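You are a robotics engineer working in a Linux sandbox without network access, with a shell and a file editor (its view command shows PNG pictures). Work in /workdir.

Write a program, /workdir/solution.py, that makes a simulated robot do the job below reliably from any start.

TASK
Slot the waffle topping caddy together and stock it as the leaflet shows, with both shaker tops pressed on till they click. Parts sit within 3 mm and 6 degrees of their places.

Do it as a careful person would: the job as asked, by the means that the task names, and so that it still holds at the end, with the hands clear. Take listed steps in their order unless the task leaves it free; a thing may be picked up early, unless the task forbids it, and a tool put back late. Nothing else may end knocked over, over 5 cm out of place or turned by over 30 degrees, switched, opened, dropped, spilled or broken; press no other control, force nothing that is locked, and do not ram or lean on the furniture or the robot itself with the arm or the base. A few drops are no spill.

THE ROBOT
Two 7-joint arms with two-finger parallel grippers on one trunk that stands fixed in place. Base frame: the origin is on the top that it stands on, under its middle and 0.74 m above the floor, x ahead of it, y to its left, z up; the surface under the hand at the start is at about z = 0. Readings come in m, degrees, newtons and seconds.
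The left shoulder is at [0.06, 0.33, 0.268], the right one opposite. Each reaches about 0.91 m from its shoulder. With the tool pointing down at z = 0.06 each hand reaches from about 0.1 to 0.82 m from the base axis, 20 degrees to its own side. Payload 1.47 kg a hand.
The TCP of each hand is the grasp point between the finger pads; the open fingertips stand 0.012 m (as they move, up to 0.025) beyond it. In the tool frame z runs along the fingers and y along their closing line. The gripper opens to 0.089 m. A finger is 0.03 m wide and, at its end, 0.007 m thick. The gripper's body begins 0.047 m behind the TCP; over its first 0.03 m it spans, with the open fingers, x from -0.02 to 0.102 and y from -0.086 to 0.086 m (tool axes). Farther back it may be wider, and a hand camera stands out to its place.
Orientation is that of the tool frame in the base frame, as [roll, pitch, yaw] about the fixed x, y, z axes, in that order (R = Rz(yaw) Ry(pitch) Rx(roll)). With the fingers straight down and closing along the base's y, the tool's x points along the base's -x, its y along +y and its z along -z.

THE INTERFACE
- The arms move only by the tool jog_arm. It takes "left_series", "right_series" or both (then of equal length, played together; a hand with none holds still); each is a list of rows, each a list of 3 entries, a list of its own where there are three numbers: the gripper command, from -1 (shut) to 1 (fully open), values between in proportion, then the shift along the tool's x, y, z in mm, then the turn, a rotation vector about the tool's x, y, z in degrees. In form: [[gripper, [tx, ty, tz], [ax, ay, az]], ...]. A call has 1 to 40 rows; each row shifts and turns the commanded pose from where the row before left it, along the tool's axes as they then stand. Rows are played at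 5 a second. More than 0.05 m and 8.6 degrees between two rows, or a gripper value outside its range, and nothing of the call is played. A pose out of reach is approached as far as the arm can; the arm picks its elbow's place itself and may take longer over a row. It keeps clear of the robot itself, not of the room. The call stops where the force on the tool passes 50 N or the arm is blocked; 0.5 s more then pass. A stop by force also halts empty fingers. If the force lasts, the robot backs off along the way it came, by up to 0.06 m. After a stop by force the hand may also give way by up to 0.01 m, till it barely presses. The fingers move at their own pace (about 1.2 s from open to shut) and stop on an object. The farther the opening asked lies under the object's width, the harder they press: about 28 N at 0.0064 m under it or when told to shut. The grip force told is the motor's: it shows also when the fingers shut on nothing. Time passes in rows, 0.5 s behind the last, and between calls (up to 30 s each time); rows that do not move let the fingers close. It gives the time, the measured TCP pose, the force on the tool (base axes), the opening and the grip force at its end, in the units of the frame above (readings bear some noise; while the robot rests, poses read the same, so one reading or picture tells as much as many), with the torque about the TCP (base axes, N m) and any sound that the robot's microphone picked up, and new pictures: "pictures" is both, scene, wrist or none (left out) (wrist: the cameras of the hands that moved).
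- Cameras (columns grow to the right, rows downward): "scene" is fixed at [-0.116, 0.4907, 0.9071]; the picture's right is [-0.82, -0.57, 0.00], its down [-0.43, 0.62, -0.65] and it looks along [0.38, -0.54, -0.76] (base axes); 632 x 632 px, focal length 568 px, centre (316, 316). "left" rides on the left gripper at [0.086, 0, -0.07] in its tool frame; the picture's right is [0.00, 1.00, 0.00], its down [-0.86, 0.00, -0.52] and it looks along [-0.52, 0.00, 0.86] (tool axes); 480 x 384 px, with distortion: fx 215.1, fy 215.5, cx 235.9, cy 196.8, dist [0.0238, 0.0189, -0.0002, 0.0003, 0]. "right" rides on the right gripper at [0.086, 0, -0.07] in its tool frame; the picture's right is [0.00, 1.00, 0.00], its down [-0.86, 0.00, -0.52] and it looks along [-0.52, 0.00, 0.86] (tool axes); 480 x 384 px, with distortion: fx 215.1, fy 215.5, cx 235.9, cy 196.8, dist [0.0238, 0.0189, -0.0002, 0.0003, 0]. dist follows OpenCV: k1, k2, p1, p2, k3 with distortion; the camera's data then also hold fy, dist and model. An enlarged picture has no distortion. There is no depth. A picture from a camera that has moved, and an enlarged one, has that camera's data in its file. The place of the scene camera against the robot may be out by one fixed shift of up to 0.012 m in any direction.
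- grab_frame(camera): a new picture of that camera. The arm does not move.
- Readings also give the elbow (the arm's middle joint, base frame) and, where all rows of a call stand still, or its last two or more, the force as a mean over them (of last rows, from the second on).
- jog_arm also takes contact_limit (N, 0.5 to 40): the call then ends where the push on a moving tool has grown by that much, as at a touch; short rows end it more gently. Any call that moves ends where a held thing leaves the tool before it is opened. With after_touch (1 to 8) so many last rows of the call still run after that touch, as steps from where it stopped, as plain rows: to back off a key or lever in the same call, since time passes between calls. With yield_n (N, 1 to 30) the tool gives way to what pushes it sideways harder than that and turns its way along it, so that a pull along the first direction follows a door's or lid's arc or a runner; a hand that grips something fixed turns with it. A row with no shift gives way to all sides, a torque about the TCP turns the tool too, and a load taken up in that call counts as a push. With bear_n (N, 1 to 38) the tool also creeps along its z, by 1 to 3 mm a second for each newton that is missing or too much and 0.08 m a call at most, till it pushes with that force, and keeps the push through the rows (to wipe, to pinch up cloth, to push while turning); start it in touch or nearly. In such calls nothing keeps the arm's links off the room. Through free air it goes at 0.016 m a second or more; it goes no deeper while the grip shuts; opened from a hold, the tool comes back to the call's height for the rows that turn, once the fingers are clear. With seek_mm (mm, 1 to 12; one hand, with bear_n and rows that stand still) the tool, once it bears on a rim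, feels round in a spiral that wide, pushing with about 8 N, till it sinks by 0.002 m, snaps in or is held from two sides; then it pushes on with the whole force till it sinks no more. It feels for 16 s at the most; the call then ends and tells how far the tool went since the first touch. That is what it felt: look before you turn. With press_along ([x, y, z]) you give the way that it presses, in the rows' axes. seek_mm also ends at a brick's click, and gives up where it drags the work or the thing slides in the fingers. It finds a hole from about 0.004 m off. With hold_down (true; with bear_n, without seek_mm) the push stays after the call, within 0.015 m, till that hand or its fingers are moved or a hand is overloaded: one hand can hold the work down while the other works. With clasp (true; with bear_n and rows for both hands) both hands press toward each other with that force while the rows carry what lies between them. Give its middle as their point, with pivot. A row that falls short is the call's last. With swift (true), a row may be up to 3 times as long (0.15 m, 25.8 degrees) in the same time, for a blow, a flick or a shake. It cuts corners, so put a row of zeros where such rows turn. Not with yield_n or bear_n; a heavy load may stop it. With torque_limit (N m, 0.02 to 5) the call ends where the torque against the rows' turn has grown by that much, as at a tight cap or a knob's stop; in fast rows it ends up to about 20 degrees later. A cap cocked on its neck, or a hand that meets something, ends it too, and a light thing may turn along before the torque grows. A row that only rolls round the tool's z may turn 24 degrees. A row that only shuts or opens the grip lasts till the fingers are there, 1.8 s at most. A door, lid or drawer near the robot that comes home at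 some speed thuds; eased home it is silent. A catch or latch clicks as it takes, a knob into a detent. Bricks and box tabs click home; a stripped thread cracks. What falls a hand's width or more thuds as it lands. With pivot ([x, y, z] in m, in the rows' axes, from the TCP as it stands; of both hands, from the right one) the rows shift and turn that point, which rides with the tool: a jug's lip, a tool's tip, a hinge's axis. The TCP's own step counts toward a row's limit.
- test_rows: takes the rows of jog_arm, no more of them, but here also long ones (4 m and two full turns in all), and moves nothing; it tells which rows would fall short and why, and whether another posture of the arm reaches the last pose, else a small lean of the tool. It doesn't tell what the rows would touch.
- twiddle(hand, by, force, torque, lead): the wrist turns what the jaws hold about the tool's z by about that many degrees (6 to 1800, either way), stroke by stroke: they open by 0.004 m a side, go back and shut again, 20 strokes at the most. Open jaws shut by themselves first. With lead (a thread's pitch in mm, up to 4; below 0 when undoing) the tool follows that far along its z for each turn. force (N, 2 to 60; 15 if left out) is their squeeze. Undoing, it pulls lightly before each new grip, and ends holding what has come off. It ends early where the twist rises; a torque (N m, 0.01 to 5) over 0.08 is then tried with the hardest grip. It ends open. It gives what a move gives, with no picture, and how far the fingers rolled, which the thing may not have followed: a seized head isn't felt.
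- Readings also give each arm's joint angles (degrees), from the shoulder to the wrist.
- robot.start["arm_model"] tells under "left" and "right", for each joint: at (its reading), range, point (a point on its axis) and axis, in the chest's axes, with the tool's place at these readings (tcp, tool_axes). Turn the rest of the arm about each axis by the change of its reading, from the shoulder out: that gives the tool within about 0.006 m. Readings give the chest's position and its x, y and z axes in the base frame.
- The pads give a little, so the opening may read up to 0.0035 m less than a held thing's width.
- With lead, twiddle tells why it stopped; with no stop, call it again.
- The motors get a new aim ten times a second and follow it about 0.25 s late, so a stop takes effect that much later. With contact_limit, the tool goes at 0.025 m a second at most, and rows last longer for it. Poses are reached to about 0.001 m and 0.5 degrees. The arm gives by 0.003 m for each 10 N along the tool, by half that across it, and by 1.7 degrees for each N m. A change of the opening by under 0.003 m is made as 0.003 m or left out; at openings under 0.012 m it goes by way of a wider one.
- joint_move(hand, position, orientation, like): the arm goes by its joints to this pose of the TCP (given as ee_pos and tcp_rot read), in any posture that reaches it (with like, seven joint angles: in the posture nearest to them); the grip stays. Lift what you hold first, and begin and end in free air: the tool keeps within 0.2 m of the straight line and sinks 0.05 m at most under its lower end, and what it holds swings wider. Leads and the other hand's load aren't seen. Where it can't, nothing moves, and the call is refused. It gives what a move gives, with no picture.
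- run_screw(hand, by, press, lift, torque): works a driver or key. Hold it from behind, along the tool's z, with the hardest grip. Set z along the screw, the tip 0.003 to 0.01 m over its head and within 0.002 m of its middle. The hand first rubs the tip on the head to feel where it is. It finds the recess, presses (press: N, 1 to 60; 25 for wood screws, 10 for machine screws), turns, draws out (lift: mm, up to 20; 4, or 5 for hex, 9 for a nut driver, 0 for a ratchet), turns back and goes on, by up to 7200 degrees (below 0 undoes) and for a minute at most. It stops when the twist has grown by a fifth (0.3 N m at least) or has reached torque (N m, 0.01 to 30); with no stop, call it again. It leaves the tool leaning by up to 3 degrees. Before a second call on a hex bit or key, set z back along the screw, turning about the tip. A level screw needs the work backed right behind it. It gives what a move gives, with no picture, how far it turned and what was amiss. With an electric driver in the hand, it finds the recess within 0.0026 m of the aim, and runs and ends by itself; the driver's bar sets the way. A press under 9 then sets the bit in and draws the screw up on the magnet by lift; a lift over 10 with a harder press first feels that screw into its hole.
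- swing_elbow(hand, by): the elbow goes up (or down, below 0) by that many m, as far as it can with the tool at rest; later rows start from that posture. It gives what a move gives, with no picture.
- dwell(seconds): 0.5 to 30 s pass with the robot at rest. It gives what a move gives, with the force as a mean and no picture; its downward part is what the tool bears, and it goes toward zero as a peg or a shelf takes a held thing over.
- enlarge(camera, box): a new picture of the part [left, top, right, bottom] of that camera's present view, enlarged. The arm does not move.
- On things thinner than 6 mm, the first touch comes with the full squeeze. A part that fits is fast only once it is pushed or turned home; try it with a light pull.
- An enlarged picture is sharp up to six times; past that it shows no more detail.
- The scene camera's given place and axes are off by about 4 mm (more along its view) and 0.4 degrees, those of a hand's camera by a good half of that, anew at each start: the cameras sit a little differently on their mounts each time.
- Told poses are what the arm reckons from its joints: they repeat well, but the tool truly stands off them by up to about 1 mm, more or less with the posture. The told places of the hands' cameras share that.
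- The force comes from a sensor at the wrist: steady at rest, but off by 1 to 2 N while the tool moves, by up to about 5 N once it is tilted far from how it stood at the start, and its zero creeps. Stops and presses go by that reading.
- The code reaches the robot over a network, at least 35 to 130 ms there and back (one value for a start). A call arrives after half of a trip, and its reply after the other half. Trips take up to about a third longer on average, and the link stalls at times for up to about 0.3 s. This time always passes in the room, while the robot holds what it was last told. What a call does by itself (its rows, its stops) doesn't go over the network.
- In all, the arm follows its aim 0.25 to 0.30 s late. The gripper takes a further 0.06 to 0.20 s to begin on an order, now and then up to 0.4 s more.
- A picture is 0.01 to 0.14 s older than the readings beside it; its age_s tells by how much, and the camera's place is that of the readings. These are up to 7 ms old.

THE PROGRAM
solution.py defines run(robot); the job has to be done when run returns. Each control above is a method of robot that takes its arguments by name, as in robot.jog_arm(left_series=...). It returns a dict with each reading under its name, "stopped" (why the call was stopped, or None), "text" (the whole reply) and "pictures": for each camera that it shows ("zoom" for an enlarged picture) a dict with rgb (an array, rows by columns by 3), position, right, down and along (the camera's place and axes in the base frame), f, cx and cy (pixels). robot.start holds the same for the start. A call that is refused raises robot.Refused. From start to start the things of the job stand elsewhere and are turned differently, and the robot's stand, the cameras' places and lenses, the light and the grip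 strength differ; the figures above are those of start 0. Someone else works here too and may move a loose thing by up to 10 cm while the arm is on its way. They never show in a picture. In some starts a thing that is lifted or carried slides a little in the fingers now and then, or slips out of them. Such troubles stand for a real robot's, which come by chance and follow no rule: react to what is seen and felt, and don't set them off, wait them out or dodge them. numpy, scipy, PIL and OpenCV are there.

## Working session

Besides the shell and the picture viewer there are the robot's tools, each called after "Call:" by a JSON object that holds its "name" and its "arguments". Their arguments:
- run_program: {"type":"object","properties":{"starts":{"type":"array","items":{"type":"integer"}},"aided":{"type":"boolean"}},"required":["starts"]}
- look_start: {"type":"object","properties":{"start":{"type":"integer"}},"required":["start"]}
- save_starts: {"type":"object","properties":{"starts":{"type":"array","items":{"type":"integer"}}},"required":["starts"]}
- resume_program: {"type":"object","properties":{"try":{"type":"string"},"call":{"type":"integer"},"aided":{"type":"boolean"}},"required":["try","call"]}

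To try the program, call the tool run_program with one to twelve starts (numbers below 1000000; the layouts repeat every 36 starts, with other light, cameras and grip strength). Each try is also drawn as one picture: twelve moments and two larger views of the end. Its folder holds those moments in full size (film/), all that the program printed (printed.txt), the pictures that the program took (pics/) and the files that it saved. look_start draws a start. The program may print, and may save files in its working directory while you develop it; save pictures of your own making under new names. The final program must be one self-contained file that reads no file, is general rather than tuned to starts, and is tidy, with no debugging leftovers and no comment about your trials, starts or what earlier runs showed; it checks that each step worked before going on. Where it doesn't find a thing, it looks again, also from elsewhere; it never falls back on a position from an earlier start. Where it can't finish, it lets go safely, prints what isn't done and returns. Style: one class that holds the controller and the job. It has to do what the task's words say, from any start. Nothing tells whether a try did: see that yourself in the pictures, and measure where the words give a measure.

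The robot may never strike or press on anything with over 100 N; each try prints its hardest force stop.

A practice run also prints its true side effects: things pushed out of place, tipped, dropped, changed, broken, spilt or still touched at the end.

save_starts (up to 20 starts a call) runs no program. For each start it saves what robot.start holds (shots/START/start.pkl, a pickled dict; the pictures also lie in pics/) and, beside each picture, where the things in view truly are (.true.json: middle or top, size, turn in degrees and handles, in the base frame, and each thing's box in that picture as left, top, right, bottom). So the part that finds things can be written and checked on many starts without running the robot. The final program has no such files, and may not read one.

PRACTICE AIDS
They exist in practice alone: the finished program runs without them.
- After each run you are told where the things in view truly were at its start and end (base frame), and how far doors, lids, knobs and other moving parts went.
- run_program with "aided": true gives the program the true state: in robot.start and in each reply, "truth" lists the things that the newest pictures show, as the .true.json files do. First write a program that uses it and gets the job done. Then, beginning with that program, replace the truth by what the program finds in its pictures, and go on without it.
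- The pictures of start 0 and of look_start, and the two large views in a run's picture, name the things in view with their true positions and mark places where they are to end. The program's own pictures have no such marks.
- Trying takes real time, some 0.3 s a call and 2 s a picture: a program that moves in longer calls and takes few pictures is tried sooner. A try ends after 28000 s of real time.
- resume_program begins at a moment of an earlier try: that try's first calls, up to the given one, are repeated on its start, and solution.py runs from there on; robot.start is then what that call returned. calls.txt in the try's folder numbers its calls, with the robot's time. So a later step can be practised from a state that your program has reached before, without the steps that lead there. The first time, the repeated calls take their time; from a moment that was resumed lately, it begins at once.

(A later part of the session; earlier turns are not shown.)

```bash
            except RuntimeError as trouble:
                print("trouble:", trouble)
                self.let_go()
        raise RuntimeError(f"the {name} could not be fitted")

    def work(self):
        """Does the job, or as much of it as can be done."""
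        remaining = list(STEPS)
        try:
            self.take_stock()
            for name in STEPS:
                self.fit(name)
                if name in TOPS:
                    del self.things[name]
                    self.things[TOPS[name]].kind = "capped"
                    self.fit(TOPS[name])
                remaining.remove(name)
        except (RuntimeError, self.robot.Refused) as trouble:
            print(f"Stopped, as {trouble}. Not done: {', '.join(remaining)}.")
        for hand in HANDS:
            self.park(hand)


def run(robot):
    CaddyJob(robot).work()
EOF
cat > dev/x5.py <<'EOF'
import traceback as _tb
def _r(a,n=1): return np.round(np.asarray(a,float),n).tolist()
class Dev(CaddyJob):
    """logs only; the truth is never used for acting"""
    T=[]
    def L(self,*a): LOG(f"{self.reading['time_s']:.0f}",*a)
    def look(self,hand,points=None):
        v=super().look(hand,points); self.T=self.robot.calls[-1][2].get('truth') or []
        v.n=sum(c[0]=='enlarge' for c in self.robot.calls)-1
        STATE[v.n]=(copy.deepcopy(self.things),copy.deepcopy(self.mount_error),dict(self.table_colour),v.gap); return v
    def terr(self,thing,pose):
        c=[t for t in self.T if NAMES.get(t['name'])==thing.kind.replace('capped','shaker')]
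        if not c: return ''
        mid=carried(pose,(0,0,{'bottle':130,'capped':86}.get(thing.kind,height_of(thing.kind))/2))
        t=min(c,key=lambda t:norm(np.array(t['centre'])*1000-mid)); e=(mid-np.array(t['centre'])*1000)@self.tool(self.hand)[:3,:3]
        return f"err {_r(e)}"+(f" {wrapped(bearing(pose[:,0])-t['yaw'],180):.1f}" if thing.kind not in ROUND else '')+(f" TILT {t['tilt']}" if t['tilt'] else '')
    def refine(self,view,thing,spread,about=0.):
        p,q=super().refine(view,thing,spread,about); d=inverse(thing.pose)@p
        FITS.append((view.n,thing.name,thing.pose,spread,about,p,q))
        self.L(f" #{view.n}",view.hand[0],'held' if about else 'see',thing.name,f"q{q:.2f} d",_r(d[:3,3]),_r(rotation_vector(d)),self.terr(thing,p)); return p,q
    def calibrate(self,hand):
        super().calibrate(hand); e=self.mount_error[hand]; self.L('CAL',hand,hand in self.calibrated,_r(e[:3,3],2),_r(rotation_vector(e),2))
    def choose(self,thing,goals,hands):
        o=super().choose(thing,goals,hands)
        self.L('CHOOSE',thing.name,o and (o.hand,round(o.cost,1),o.spin,'lean',round(np.degrees(np.arcsin(o.grasp[2,0])))),_r(thing.pose[:2,3],0)); return o
    def lower(self,hand,depth,stride,limit):
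        z=self.aim[hand][2,3]; f=super().lower(hand,depth,stride,limit); t=self.load[hand]
        self.L('  lower',round(depth,1),limit,'free' if f else f'STOP after {z-self.tool(hand)[2,3]:.1f}',t and f'foot {t.pose[2,3]:.1f}' or f'z {self.tool(hand)[2,3]:.1f}'); return f
    def move(self,hand,way,stride=40.,**o):
        try: return super().move(hand,way,stride,**o)
        finally:
            r=self.reading; h=[l for l in r['text'].split('\n') if l.startswith('heard')]
            if 'bear_n' in o or h or (r['stopped'] and 'changed by as much' not in r['stopped']): self.L('  move',o,h,r[hand+'_contact_force'],round(self.tool(hand)[2,3],1),(r['stopped'] or '')[:110])
    def let_go(self):
        self.L('TROUBLE',_tb.format_exc().strip().split('\n')[-1]); super().let_go()
    def search(self,thing): self.L('SEARCH',thing.name); super().search(thing)
    def fit(self,name): super().fit(name); self.L('DONE',name)
    def park(self,hand):
        if 'sign' in self.things and self.things['sign'].placed and not getattr(self,'ended',0):
            self.ended=1; self.overlook(self.hand,self.things['base'].pose); self.look_at(self.hand,self.things['base'],30); LOG('END',self.T)
        super().park(hand)
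import copy
STATE={}; FITS=[]
def run(robot):
    robot=Rec(robot); j=Dev(robot)
    import builtins; pr=builtins.print
    globals()['print']=lambda *a:(LOG('PRINT',*a),None if a[0]=='trouble:' else pr(*a))
    try: j.work()
    except Exception as e: LOG(_tb.format_exc()[-1500:]); pr('CRASH',repr(e))
    _pickle.dump((STATE,FITS),open('state.pkl','wb')); robot.save()
EOF
python - <<'EOF'
p='/workdir/dev/x_aid.py'; s=open(p).read(); open(p,'w').write(s[:s.index('class Aid')])
p='/workdir/dev/off.py'; s=open(p).read(); open(p,'w').write(s.replace('(cls or Aid)','(cls or CaddyJob)'))
EOF
cat > dev/t3.py <<'EOF'
exec(open('/workdir/dev/off.py').read()); exec(open('/workdir/dev/sv.py').read())
import time
W=[('leaflet','leaflet','white',0),('caddy base','base','brown',0),('handle board','board','wood',5),('cross divider','divider','wood',5),('cross divider','divider','wood',5),('blueberry jar','jar','blue',0),('strawberry sauce bottle','bottle','red',0),('caramel sauce bottle','bottle','orange',0),('sprinkles jar','jar','pink',0),('cinnamon shaker','shaker','brown',0),('toppings sign','sign','green',0),('sugar shaker','shaker','white',0),('shaker top','top','table',0),('shaker top','top','table',0)]
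for tag,j,V,T in surveysets(*sys.argv[1:2],old=len(sys.argv)<2):
    for h in HANDS: j.learn_table_colour(h,[v for v in V if v.hand==h])
    out=[]; t0=time.time()
    for i,(n,k,c,z) in enumerate(W):
        th=j.add(f'{n}{i}',k,frame(z=z),c); th.lost=True
        F=j.candidates(V,th,WORK_AREA if k!='leaflet' else ((300, -1100), (1000, 500))); P=[tpose(t) for t in T if t['name']==n]
        E=[min(apart(p,q) for q in P) for p in F]; good=[a for a,e in enumerate(E) if e<(30 if k=='leaflet' else 13)]
        if good: th.pose=F[good[0]]; th.lost=False
        if not good or good[0]: out.append(f"{n}: rank {good[:1]} {[np.round(p[:2,3]).tolist() for p in F[:2]]} {np.round(E)}")
    print(tag[-2:],*out,round(time.time()-t0))
EOF
python dev/t3.py
```

```text
37 shaker top: rank [1] [[214.0, 276.0], [82.0, -544.0]] [ 718.    5.    6. 1021.  932.] shaker top: rank [1] [[214.0, 276.0], [66.0, -432.0]] [ 718.    6. 1021.  932.  345.] 10
39 10
42 9
43 shaker top: rank [1] [[218.0, 452.0], [66.0, -456.0]] [ 880.   10.    8.  434. 1073.] shaker top: rank [1] [[218.0, 452.0], [138.0, -428.0]] [ 880.    8.  434. 1073.  463.] 9
46 9
51 9
58 9
70 9
53 shaker top: rank [2] [[262.0, 504.0], [242.0, 132.0]] [731. 397.   3. 512. 474.] 8
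38 9
40 shaker top: rank [2] [[386.0, 256.0], [274.0, 632.0]] [442. 800.   3. 464. 566.] 9
47 9
57 9
65 shaker top: rank [1] [[306.0, 536.0], [290.0, -284.0]] [621.  12. 370. 444. 641.] 9
```

```bash
cd /workdir && ls && ls src dev runs | head -100 && wc -l src/* && cat src/00_head.py
```

```text
dev
pics
runs
shots
solution.py
src
start0
tmp
dev:
awk.py
build.py
cal.py
col.py
cont.py
data.py
db.py
hand.py
lay.py
mont.py
off.py
rect.py
sv.py
t1.py
t2.py
t3.py
t4.py
t5.py
t6.py
tile.py
v1.py
x1.py
x2.py
x3.py
x4.py
x5.py
x_aid.py
x_rec.py

runs:
002_start1
004_start0
005_start0
006_start0
007_start1
008_start37
008_start53
009_start38
009_start40
009_start42
009_start43
009_start47
009_start51
009_start57
009_start58
009_start65
009_start70
010_start0
011_start0
012_start0
013_start0
014_start0
015_start0
016_start0
017_start37
017_start39
017_start42
017_start43
017_start46
017_start51
017_start58
017_start70
018_start0

src:
00_head.py
10_motion.py
20_plan.py
30_see.py
40_find.py
50_job.py
  204 src/00_head.py
  143 src/10_motion.py
  150 src/20_plan.py
  310 src/30_see.py
  172 src/40_find.py
  268 src/50_job.py
 1247 total
"""Slots the waffle topping caddy together and stocks it as its leaflet shows.

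Lengths are in mm, angles in degrees and poses are 4x4 matrices in the robot's base frame.
A thing's own frame lies in the middle of its foot, with x along its length and z up.
"""
from contextlib import suppress
from functools import lru_cache
from types import SimpleNamespace

import cv2
import numpy as np
from scipy.optimize import least_squares
from scipy.spatial.transform import Rotation

HANDS = ("left", "right")
MIRROR = {"left": -1, "right": 1}
FULL_GAP = 89.0
FLIGHT_HEIGHT = 400.0

# Room that a thing takes up, as upright prisms: x, y, half length, half width, rounding, height.
PRISMS = {
    "base": [(0, 62.5, 102.5, 4, 0, 48), (0, -62.5, 102.5, 4, 0, 48), (98.5, 0, 4, 66, 0, 48), (-98.5, 0, 4, 66, 0, 48)],
    "rest": [(0, 0, 80, 77, 0, 21)],
    "divider": [(0, 0, 62, 3, 0, 46)],
    "board": [(0, 0, 98, 4, 0, 58), (0, 0, 84, 4, 0, 72), (0, 0, 70, 4, 0, 86), (0, 0, 56, 4, 0, 134)],
    "sign": [(0, 0, 40, 8.5, 0, 44)],
    "bottle": [(0, 0, 0, 0, 24, 92), (0, 0, 0, 0, 16, 111), (0, 0, 0, 0, 6, 130)],
    "jar": [(0, 0, 0, 0, 24, 72), (0, 0, 0, 0, 22, 87)],
    "shaker": [(0, 0, 0, 0, 24, 74), (0, 0, 0, 0, 19, 86)],
    "top": [(0, 0, 0, 0, 23.3, 17)],
    "capped": [(0, 0, 0, 0, 24, 92)],
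    "leaflet": [(0, 7.4 * i, 215, 102 - 7.4 * i, 0, 26.5 * (i + 1)) for i in range(10)],
    "post": [(-33, 0, 102, 30, 0, 80), (10, 0, 0, 0, 48, 80)],
    "arm": [(0, 0, 0, 0, 63, 15), (0, 0, 0, 0, 48, 150)],
}
# How a thing is held: its width, the opening on the way to it, the fingertips' height over its foot.
GRIPS = {
    "divider": (6, 20, 30), "board": (8, 32, 113), "sign": (17, 41, 22),
    "bottle": (48, 68, 67), "jar": (48, 68, 53), "shaker": (48, 68, 56), "capped": (48, 68, 56), "top": (46.6, 66, 3),
}
# How far over its seat the foot of a part is when it can first touch the caddy.
ENTRY = {"divider": 40, "board": 46, "sign": 14, "bottle": 46, "jar": 46, "shaker": 46, "capped": 46, "top": 11}
ROUND = ("bottle", "jar", "shaker", "capped", "top")
# Where the foot of a part is tried, one after the other, when it doesn't go in.
TAPS = [(0, 0), (0, 0), (0.8, 0), (-0.8, 0), (0, 0.7), (0, -0.7), (0.8, 0.8), (-0.8, -0.8), (0.8, -0.8), (-0.8, 0.8),
        (1.6, 0), (-1.6, 0), (0, 1.4), (0, -1.4)]
# The survey of the table: bearing and distance from the shoulder, and the tool's lean.
SURVEY = {
    "left": [(20, 360, -14), (-15, 450, -20), (-45, 360, -14), (-75, 300, -5)],
    "right": [(78, 300, -5), (50, 360, -14), (30, 450, -20), (0, 330, -8), (-15, 450, -20), (-50, 450, -20), (-90, 360, -14), (-140, 330, -8)],
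}

# Hue, its tolerance and the least and most saturation of each colour, in log chroma.
COLOURS = {
    "brown": (-35, 17, 0.33, 9), "wood": (-58, 22, 0.17, 0.58), "green": (-145, 35, 0.18, 9), "blue": (101, 25, 0.25, 9),
    "pink": (20, 13, 0.3, 9), "red": (0, 10, 0.6, 9), "orange": (-55, 11, 0.6, 9),
}
# Outlines of the plates as half length and height, and of the round things as radius and height.
PLATES = {
    "base": (133.0, [(102.5, 0), (102.5, 48)]),
    "divider": (6.0, [(62, 0), (62, 46)]),
    "board": (8.0, [(98, 0), (98, 48), (56, 90), (56, 128), (50, 134)]),
    "sign": (17.0, [(40, 0), (40, 44)]),
}
PROFILES = {
    "shaker": [(24, 0), (24, 74), (18.8, 74), (18.8, 84), (17.8, 86)],
    "jar": [(24, 0), (24, 71), (22, 73), (22, 85), (20.7, 87)],
    "bottle": [(24, 0), (24, 86), (15.8, 98), (15.8, 111)],
}
HOLE_RING = 9.1
# The share of its edges or holes that has to be found for a thing to count as seen.
GOOD_FIT = {"base": 0.5, "divider": 0.55, "board": 0.5, "sign": 0.4, "bottle": 0.3, "jar": 0.3, "shaker": 0.3, "capped": 0.55, "top": 0.55}
# Level layers by which things are found from afar, given as their prisms are.
PATTERNS = {
    "base": PRISMS["base"] + [(0, 0, 95, 59, 0, 8)],
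    "board": [(0, 0, 96, 4, 0, 48), (0, 0, 56, 4, 0, 92), (0, 0, 52, 4, 0, 133)],
    "divider": [(0, 0, 62, 3, 0, 26), (0, 0, 62, 3, 0, 46)],
    "sign": [(0, 0, 40, 8.5, 0, 4), (0, 0, 40, 8.5, 0, 42)],
    "bottle": [(0, 0, 0, 0, 24, 5), (0, 0, 0, 0, 24, 85), (0, 0, 0, 0, 15, 110)],
    "jar": [(0, 0, 0, 0, 24, 5), (0, 0, 0, 0, 22, 85)],
    "shaker": [(0, 0, 0, 0, 24, 5), (0, 0, 0, 0, 19, 84)],
    "top": [(0, 0, 0, 0, 22, 12)],
    "leaflet": [(0, 0, 210, 96.5, 0, 0)],
}
MAP_STEP = 4.0
WORK_AREA = ((-150, -1000), (820, 720))

# The caddy in the frame of its base, whose y points from the labelled front to the back.
FLOOR, RIM = 8.0, 48.0
GROOVE_X, CELL_X, CELL_Y = 32.5, 65.0, 31.3
TOP_SEAT, SIGN_SEAT = 75.0, 120.0
# The stock, the back row first: kind, colour, column and row. A row's middle goes in while there is room beside it.
STOCK = {
    "blueberry jar": ("jar", "blue", 0, 1), "strawberry bottle": ("bottle", "red", -1, 1), "caramel bottle": ("bottle", "orange", 1, 1),
    "sprinkles jar": ("jar", "pink", 0, -1), "sugar shaker": ("shaker", "white", -1, -1), "cinnamon shaker": ("shaker", "brown", 1, -1),
}
TOPS = {"first shaker top": "sugar shaker", "second shaker top": "cinnamon shaker"}
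DIVIDERS = {"first divider": -1, "second divider": 1}
STEPS = [*DIVIDERS, "board", *STOCK, *TOPS, "sign"]


def frame(x=0.0, y=0.0, z=0.0, yaw=0.0):
    """The upright pose at a place."""
    pose = turn(0, 0, yaw)
    pose[:3, 3] = x, y, z
    return pose


def turn(*vector):
    """The pose that only turns, by a rotation vector."""
    pose = np.eye(4)
    pose[:3, :3] = Rotation.from_rotvec(vector, degrees=True).as_matrix()
    return pose


def pointing_down(lean):
    """The tool's attitude with its x ahead and its body leaning towards its camera."""
    return turn(180, 0, 0) @ turn(0, -lean, 0)


def shifted(pose, x=0.0, y=0.0, z=0.0):
    """The pose moved along the base's axes."""
    return frame(x, y, z) @ pose


def at_height(pose, z):
    return shifted(pose, z=z - pose[2, 3])


def carried(pose, points):
    """Points of a frame, given in the frame that its pose is given in."""
    return np.asarray(points, float) @ pose[:3, :3].T + pose[:3, 3]


def rotation_vector(pose):
    return Rotation.from_matrix(pose[:3, :3]).as_rotvec(degrees=True)


def bearing(vector):
    return np.degrees(np.arctan2(vector[1], vector[0]))


def wrapped(angle, period=360):
    return (angle + period / 2) % period - period / 2


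def box_points(x, y, z, spacing):
    """A lattice that fills a box, given by its ranges."""
    axes = [np.linspace(a, b, int(abs(b - a) / spacing) + 2) for a, b in (x, y, z)]
    return np.stack(np.meshgrid(*axes), -1).reshape(-1, 3)


def tip_reach(gap):
    """How far the fingertips stand beyond the TCP: they swing on links."""
    return 12 + np.sqrt(55 ** 2 - (gap / 2 - 9) ** 2) - 42


def ramp(value, zero, one):
    return np.clip((value - zero) / (one - zero), 0, 1)


def nudge(change):
    """The pose for a small shift and turn, given as six numbers."""
    return frame(*change[:3]) @ turn(*change[3:])


def apart(one, other):
    """The level distance between two poses."""
    return norm(one[:2, 3] - other[:2, 3])


def height_of(kind):
    return PRISMS[kind][-1][-1]


inverse = np.linalg.inv
norm = np.linalg.norm


class CaddyJob:
    """Controls both arms and does the job with them."""

    def __init__(self, robot):
        self.robot = robot
        self.reading = robot.start
        chest = np.array(robot.start["chest position"])
        self.shoulder = {hand: 1000 * (chest + robot.start["arm_model"][hand]["point"][0]) for hand in HANDS}
        self.aim = {hand: self.tool(hand) for hand in HANDS}
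        self.opening = {hand: FULL_GAP for hand in HANDS}
        self.load = {hand: None for hand in HANDS}
        self.mount = {hand: inverse(self.tool(hand)) @ self.camera_pose(robot.start["pictures"][hand]) for hand in HANDS}
        self.mount_error = {hand: np.eye(4) for hand in HANDS}
        self.table_colour = {}
        self.calibrated = []
        self.hand = HANDS[0]
        self.bare_table = None
        self.things = {}
        self.add("post", "post", frame())
        for hand in HANDS:
            self.add(hand + " arm", "arm", frame(*self.shoulder[hand][:2]))

    def add(self, name, kind, pose, colour=None):
        self.things[name] = SimpleNamespace(name=name, kind=kind, pose=pose, colour=colour, placed=False, lost=False)
        return self.things[name]
```

```bash
cd /workdir && cat src/10_motion.py src/20_plan.py
```

```text
    # ------------------------------------------------------------------ moving

    def tool(self, hand):
        """The pose of the TCP as last read."""
        pose = frame(*1000 * np.array(self.reading[hand + "_ee_pos"]))
        pose[:3, :3] = Rotation.from_euler("xyz", self.reading[hand + "_tcp_rot"], degrees=True).as_matrix()
        return pose

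    def gap(self, hand):
        return 1000 * self.reading[hand + "_finger_gap"]

    def rows(self, hand, way, stride):
        """Rows that lead from the hand's aim through the poses of a way, none longer than stride."""
        grip = float(np.clip(2 * self.opening[hand] / FULL_GAP - 1, -1, 1))
        rows, pose = [], self.aim[hand]
        for goal in way:
            shift, spin = goal[:3, 3] - pose[:3, 3], rotation_vector(inverse(pose) @ goal)
            count = int(max(norm(shift) / stride, norm(spin) / (stride / 5))) + 1
            for _ in range(count):
                rows.append([grip, (shift / count @ pose[:3, :3]).tolist(), (spin / count).tolist()])
                pose = pose @ turn(*spin / count)
            pose = goal
        return rows

    def move(self, hand, way, stride=40.0, **options):
        """Moves through the poses of a way and tells whether the move ran to its end."""
        before = self.tool(hand)
        rows = self.rows(hand, way, stride)
        for first in range(0, len(rows), 40):
            self.reading = self.robot.jog_arm(**{hand + "_series": rows[first:first + 40]}, pictures="none", **options)
            if self.reading["stopped"]:
                break
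        # Rows add to the pose last commanded, which isn't told: it is reckoned, and drawn towards the readings.
        error = inverse(way[-1]) @ self.tool(hand)
        shift, spin = error[:3, 3], rotation_vector(error)
        if self.reading["stopped"] or norm(shift) > 2.5 or norm(spin) > 1.2:
            self.aim[hand] = self.tool(hand)
        else:
            self.aim[hand] = way[-1] @ frame(*shift / 3) @ turn(*spin / 3)
        thing = self.load[hand]
        if thing:
            thing.pose = self.tool(hand) @ inverse(before) @ thing.pose
            if "left the tool" in (self.reading["stopped"] or "") or self.gap(hand) < GRIPS[thing.kind][0] - 4.5:
                thing.lost, self.load[hand] = True, None
                raise RuntimeError(f"the {thing.name} slipped out of the {hand} hand")
        return not self.reading["stopped"]

    def go(self, hand, way, stride=40.0):
        """Moves through free air and makes sure of the arrival."""
        for _ in range(3):
            if not self.move(hand, way + way[-1:], stride):
                raise RuntimeError(f"the {hand} arm was stopped ({self.reading['stopped']})")
            way = way[-1:]
            error = inverse(way[0]) @ self.tool(hand)
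            if norm(error[:3, 3]) < 2 and norm(rotation_vector(error)) < 0.8:
                return
        if norm(error[:3, 3]) > 8:
            raise RuntimeError(f"the {hand} arm fell short")

    def settle(self, hand, pose, point, tolerance=0.3):
        """Brings a point of the tool frame exactly over its place, always from the same side as the joints stick."""
        aim = pose
        for _ in range(5):
            self.go(hand, [shifted(aim, 2.5, 2.5, 6), shifted(aim, z=4), aim], 8)
            error = inverse(self.tool(hand)) @ pose
            miss = carried(pose, point) - carried(self.tool(hand), point)
            spin = rotation_vector(error)
            if norm(miss[:2]) < tolerance and abs(spin[2]) < tolerance:
                return
            aim = shifted(self.aim[hand], *miss) @ frame(*point) @ turn(*spin) @ frame(*-point)

    def lower(self, hand, depth, stride, limit):
        """Goes straight down until it touches with that force, and tells whether it met nothing."""
        return self.move(hand, [shifted(self.aim[hand], z=-depth)], stride, contact_limit=limit)

    def lift(self, hand, height, stride=10.0):
        self.go(hand, [shifted(self.aim[hand], z=height)], stride)

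    def set_fingers(self, hand, opening):
        self.opening[hand] = opening
        self.move(hand, [self.aim[hand]])

    def reaches(self, hand, way):
        """Whether the arm can follow a way from where it stands."""
        try:
            reply = self.robot.test_rows(**{hand + "_series": self.rows(hand, way, 1000)})
        except self.robot.Refused:
            return False
        return "every row is in reach" in reply["text"]

    def polar(self, hand, pose):
        """Bearing and distance of a tool pose from the shoulder, and the tool's yaw against that bearing."""
        offset = pose[:2, 3] - self.shoulder[hand][:2]
        return bearing(offset), norm(offset), wrapped(bearing(pose[:, 0]) - bearing(offset))

    def around_shoulder(self, hand, azimuth, radius, height, twist=0.0):
        x, y, _ = self.shoulder[hand]
        return frame(x, y, height, azimuth) @ frame(radius, 0, 0, twist)

    def arc(self, hand, start, end):
        """A way between two poses that swings round the shoulder and keeps the wrist within its range."""
        first, last = (np.r_[self.polar(hand, pose), pose[2, 3]] for pose in (start, end))
        tilts = [frame(yaw=-bearing(pose[:, 0])) @ pose for pose in (start, end)]
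        change = rotation_vector(inverse(tilts[0]) @ tilts[1])
        count = int(np.max(np.abs(last - first) / (15, 150, 45, 300))) + 1
        way = []
        for part in np.arange(1, count) / count:
            azimuth, radius, twist, height = first + part * (last - first)
            tilt = turn(*rotation_vector(tilts[0])) @ turn(*part * change)
            way.append(self.around_shoulder(hand, azimuth, radius, height, twist) @ tilt)
        return way + [end]

    def fly(self, hand, pose):
        """Takes a hand to a pose high over the table, an empty one with the elbow up over the line to it."""
        if self.aim[hand][2, 3] < FLIGHT_HEIGHT - 80:
            rise = self.eased(at_height(self.aim[hand], max(self.aim[hand][2, 3], 230)))
            self.move(hand, [at_height(self.aim[hand], rise[2, 3]), rise, at_height(rise, FLIGHT_HEIGHT - 40)])
        azimuth, _, twist = self.polar(hand, pose)
        like = [MIRROR[hand] * azimuth, -20, 0, 115, 0, 75, -MIRROR[hand] * np.clip(twist, -170, 170)]
        angles = Rotation.from_matrix(pose[:3, :3]).as_euler("xyz", degrees=True)
        if not self.load[hand]:
            with suppress(self.robot.Refused):
                self.reading = self.robot.joint_move(hand=hand, position=(pose[:3, 3] / 1000).tolist(),
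                                                     orientation=angles.tolist(), like=[float(a) for a in like])
                self.aim[hand] = self.tool(hand)
                return not self.reading["stopped"]
        way = self.arc(hand, self.aim[hand], pose) + [pose]
        return self.reaches(hand, way) and self.move(hand, way)

    def park(self, hand):
        """Swings an arm out to its own side, away from the work."""
        pose = self.around_shoulder(hand, -115 * MIRROR[hand], 450, 420) @ pointing_down(0)
        if apart(pose, self.tool(hand)) > 20:
            self.fly(hand, pose)

    def use(self, hand):
        """Makes room for an arm."""
        self.park(HANDS[1 - HANDS.index(hand)])
        self.hand = hand

    def wait(self, seconds):
        self.reading = self.robot.dwell(seconds=seconds)

    # ---------------------------------------------------------------- planning

    @staticmethod
    def gripper_parts(gap):
        """Points that fill the fingers, their knuckles and the gripper's housing, in the tool frame."""
        tip, inner, elbow = tip_reach(gap), gap / 2, 53 + 0.39 * gap
        finger = np.vstack([box_points((-15, 15), (inner, inner + 7), (tip - 38, tip), 9),
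                            box_points((-8.5, 8.5), (inner + 7, inner + 13), (tip - 38, tip - 9), 9)])
        knuckle = np.vstack([box_points((-7, 7), (50, elbow), (-52, -41), 9),
                             *(np.linspace((x, inner + 13, tip - 38), (x, elbow, -41), 7) for x in (-8, 8))])
        return [finger, knuckle, finger * (1, -1, 1), knuckle * (1, -1, 1), box_points((-20, 28), (-50, 50), (-77, -46), 16)]

    def hand_points(self, gap):
        """Points that fill the gripper, its camera and the wrist, in the tool frame."""
        rim = np.radians(np.arange(0, 360, 20))
        wrist = [np.c_[45 * np.cos(rim), 45 * np.sin(rim), np.full(len(rim), z)] for z in range(-80, -260, -25)]
        return np.vstack([*self.gripper_parts(gap), box_points((28, 102), (-25, 25), (-95, -50), 16), *wrist])

    @staticmethod
    def foot_points(kind):
        """Points over the underside of a thing, in its own frame."""
        _, _, length, width, rounding, _ = PRISMS[kind][0]
        return box_points((-length - rounding, length + rounding), (-width - rounding, width + rounding), (0, 0), 14)

    def prisms(self, without=(), near=None):
        """The prisms of the things that stand about: x, y, cos, sin, half length, half width, rounding, top."""
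        table = []
        for thing in self.things.values():
            if thing.name not in without and not thing.lost and (near is None or norm(thing.pose[:2, 3] - near[0][:2]) < near[1]):
                yaw = np.radians(bearing(thing.pose[:, 0]))
                for x, y, length, width, rounding, height in PRISMS[thing.kind]:
                    x, y, top = carried(thing.pose, (x, y, height))
                    table.append((x, y, np.cos(yaw), np.sin(yaw), length, width, rounding, top))
        return np.reshape(table, (-1, 8))

    @staticmethod
    def separation(points, prisms):
        """For each point and prism, how far the point lies beside the prism and how far above it."""
        x, y, cos, sin, length, width, rounding, top = prisms.T
        dx, dy = points[:, :1] - x, points[:, 1:2] - y
        along, across = np.abs(cos * dx + sin * dy) - length, np.abs(cos * dy - sin * dx) - width
        beside = np.hypot(np.maximum(along, 0), np.maximum(across, 0)) + np.minimum(np.maximum(along, across), 0)
        return beside - rounding, points[:, 2:] - top

    def clearance(self, points, prisms):
        beside, above = self.separation(points, prisms)
        return np.min(np.maximum(beside, above))

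    def columns(self):
        """The upright parts of the robot, each with the distance that a hand has to keep from its axis."""
        return [(self.shoulder[hand][:2], 80) for hand in HANDS] + [(np.zeros(2), 45)]

    def eased(self, pose):
        """A tool pose moved out from the robot's columns to where the hand can turn freely."""
        for axis, margin in self.columns():
            offset = pose[:2, 3] - axis
            pose = shifted(pose, *offset * max((margin + 140) / norm(offset) - 1, 0))
        return pose

    def route(self, hand, start, end, points, prisms):
        """A way from one pose to another that rises as far as points of the tool frame need to pass over all prisms."""
        def across(first, last):
            if apart(first, last) < 40 and norm(rotation_vector(inverse(first) @ last)) < 10:
                return [first, last]
            return [first, self.eased(first), *self.arc(hand, self.eased(first), self.eased(last)), last]

        swept = [carried(pose, points) for pose in across(at_height(start, 0), at_height(end, 0))]
        safe = 0.0
        for a, b in zip(swept, swept[1:]):
            for part in np.linspace(0, 1, int(norm(b - a, axis=1).max() / 20) + 2):
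                beside, above = self.separation(a + part * (b - a), prisms)
                safe = max(safe, 15 - np.min(above[beside < 20], initial=15))
        return across(*(at_height(pose, max(safe, pose[2, 3])) for pose in (start, end))) + [end]

    def envelope(self, hand, grasp=None, kind=None):
        """The points of a hand and of what it holds, in the tool frame."""
        if grasp is None and self.load[hand]:
            grasp, kind = inverse(self.load[hand].pose) @ self.tool(hand), self.load[hand].kind
        if grasp is None:
            return self.hand_points(self.opening[hand])
        return np.vstack([self.hand_points(GRIPS[kind][0]), carried(inverse(grasp), self.foot_points(kind))])

    def way_to(self, hand, pose):
        held = (self.load[hand].name,) if self.load[hand] else ()
        return self.route(hand, self.aim[hand], pose, self.envelope(hand), self.prisms(held))

    def strain(self, hand, pose):
        """A cost for how near a tool pose lies to the limits of the arm."""
        wrist = carried(pose, (0, 0, -247)) - self.shoulder[hand]
        stretch = np.hypot(norm(wrist[:2]) - 76, wrist[2])
        _, radius, twist = self.polar(hand, pose)
        camera = norm(carried(pose, (102, 0, -70))[:2] - self.shoulder[hand][:2])
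        if not 100 < stretch < 655 or camera < 85:
            return np.inf
        excess = [(170 - stretch) / 20, (stretch - 560) / 30, (abs(twist) - 125) / 25, (170 - camera) / 40]
        return np.sum(np.maximum(excess, 0) ** 2) + abs(twist) / 400 + radius / 1000

    @staticmethod
    def grasp(kind, lean):
        """The tool's pose in the frame of the thing that it holds."""
        width, _, tips = GRIPS[kind]
        corner = 15 * abs(np.sin(np.radians(lean)))
        return frame(z=tips + corner * (0.8 if kind in ROUND else 0.0)) @ pointing_down(lean) @ frame(z=-tip_reach(width))

    def in_caddy(self, pose):
        return np.all(np.abs(carried(inverse(self.things["base"].pose), pose[:3, 3])[:2]) < (100, 64))

    def opening_for(self, thing):
        width, opening, _ = GRIPS[thing.kind]
        return width + 6 if thing.kind in ROUND and self.in_caddy(thing.pose) else opening

    def options(self, thing, goals, hands):
        """Ways to take a thing and to set it at one of its goals, the best first."""
        beside_board = ("board",) if self.crowded_by_board(thing) is not None else ()
        prisms = self.prisms(without=(thing.name, *beside_board))
        open_hand, shut_hand = self.hand_points(self.opening_for(thing)), self.hand_points(GRIPS[thing.kind][0] + 5)
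        spins = range(0, 360, 15) if thing.kind in ROUND else (0, 180)

        def crowding(points, least):
            room = min(self.clearance(points, prisms), points[:, 2].min() + 1)
            free = min(norm(points[:, :2] - axis, axis=1).min() - margin for axis, margin in self.columns())
            return 40 / (room - least + 1) + 20 / (free + 5) if room > least and free > 0 else np.inf

        found = []
        for lean in (0, 10, 20, 30, -10, -20):
            grasp = self.grasp(thing.kind, lean)
            tight = [crowding(carried(goal @ grasp, shut_hand), -1) for goal in goals]
            for spin in spins:
                pick = thing.pose @ frame(yaw=spin) @ grasp
                cost = crowding(carried(pick, open_hand), -3 if self.in_caddy(thing.pose) else 1) + abs(lean) / 6
                for hand in hands:
                    for goal, crowded in zip(goals, tight):
                        total = cost + crowded / 4 + self.strain(hand, pick) + self.strain(hand, goal @ grasp) + 0.4 * (hand != self.hand)
                        if np.isfinite(total):
                            found.append(SimpleNamespace(cost=total, hand=hand, spin=spin, grasp=grasp, goal=goal))
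        return sorted(found, key=lambda option: option.cost)

    def free_spots(self, thing, count):
        """Places on the bare table near the caddy where a thing can be set down with room round it."""
        rows, columns = np.nonzero(self.bare_table[::5, ::5] > PRISMS[thing.kind][0][2] + 45)
        spots = np.c_[np.c_[columns, rows] * 5 * MAP_STEP + WORK_AREA[0], 0 * rows]
        room = self.separation(spots, self.prisms((thing.name,)))[0].min(1) - PRISMS[thing.kind][0][2]
        from_robot = np.min([norm(spots[:, :2] - axis, axis=1) - margin for axis, margin in self.columns()], 0)
        cost = norm(spots - self.things["base"].pose[:3, 3], axis=1) + 5 * np.maximum(100 - room, 0) + 3 * np.maximum(190 - from_robot, 0)
        chosen = []
        for index in np.argsort(cost):
            if room[index] > 45 and len(chosen) < count and all(norm(spots[index] - other) > 120 for other in chosen):
                chosen.append(spots[index])
        return [frame(*spot, yaw) for spot in chosen for yaw in range(0, 360, 45)]
```

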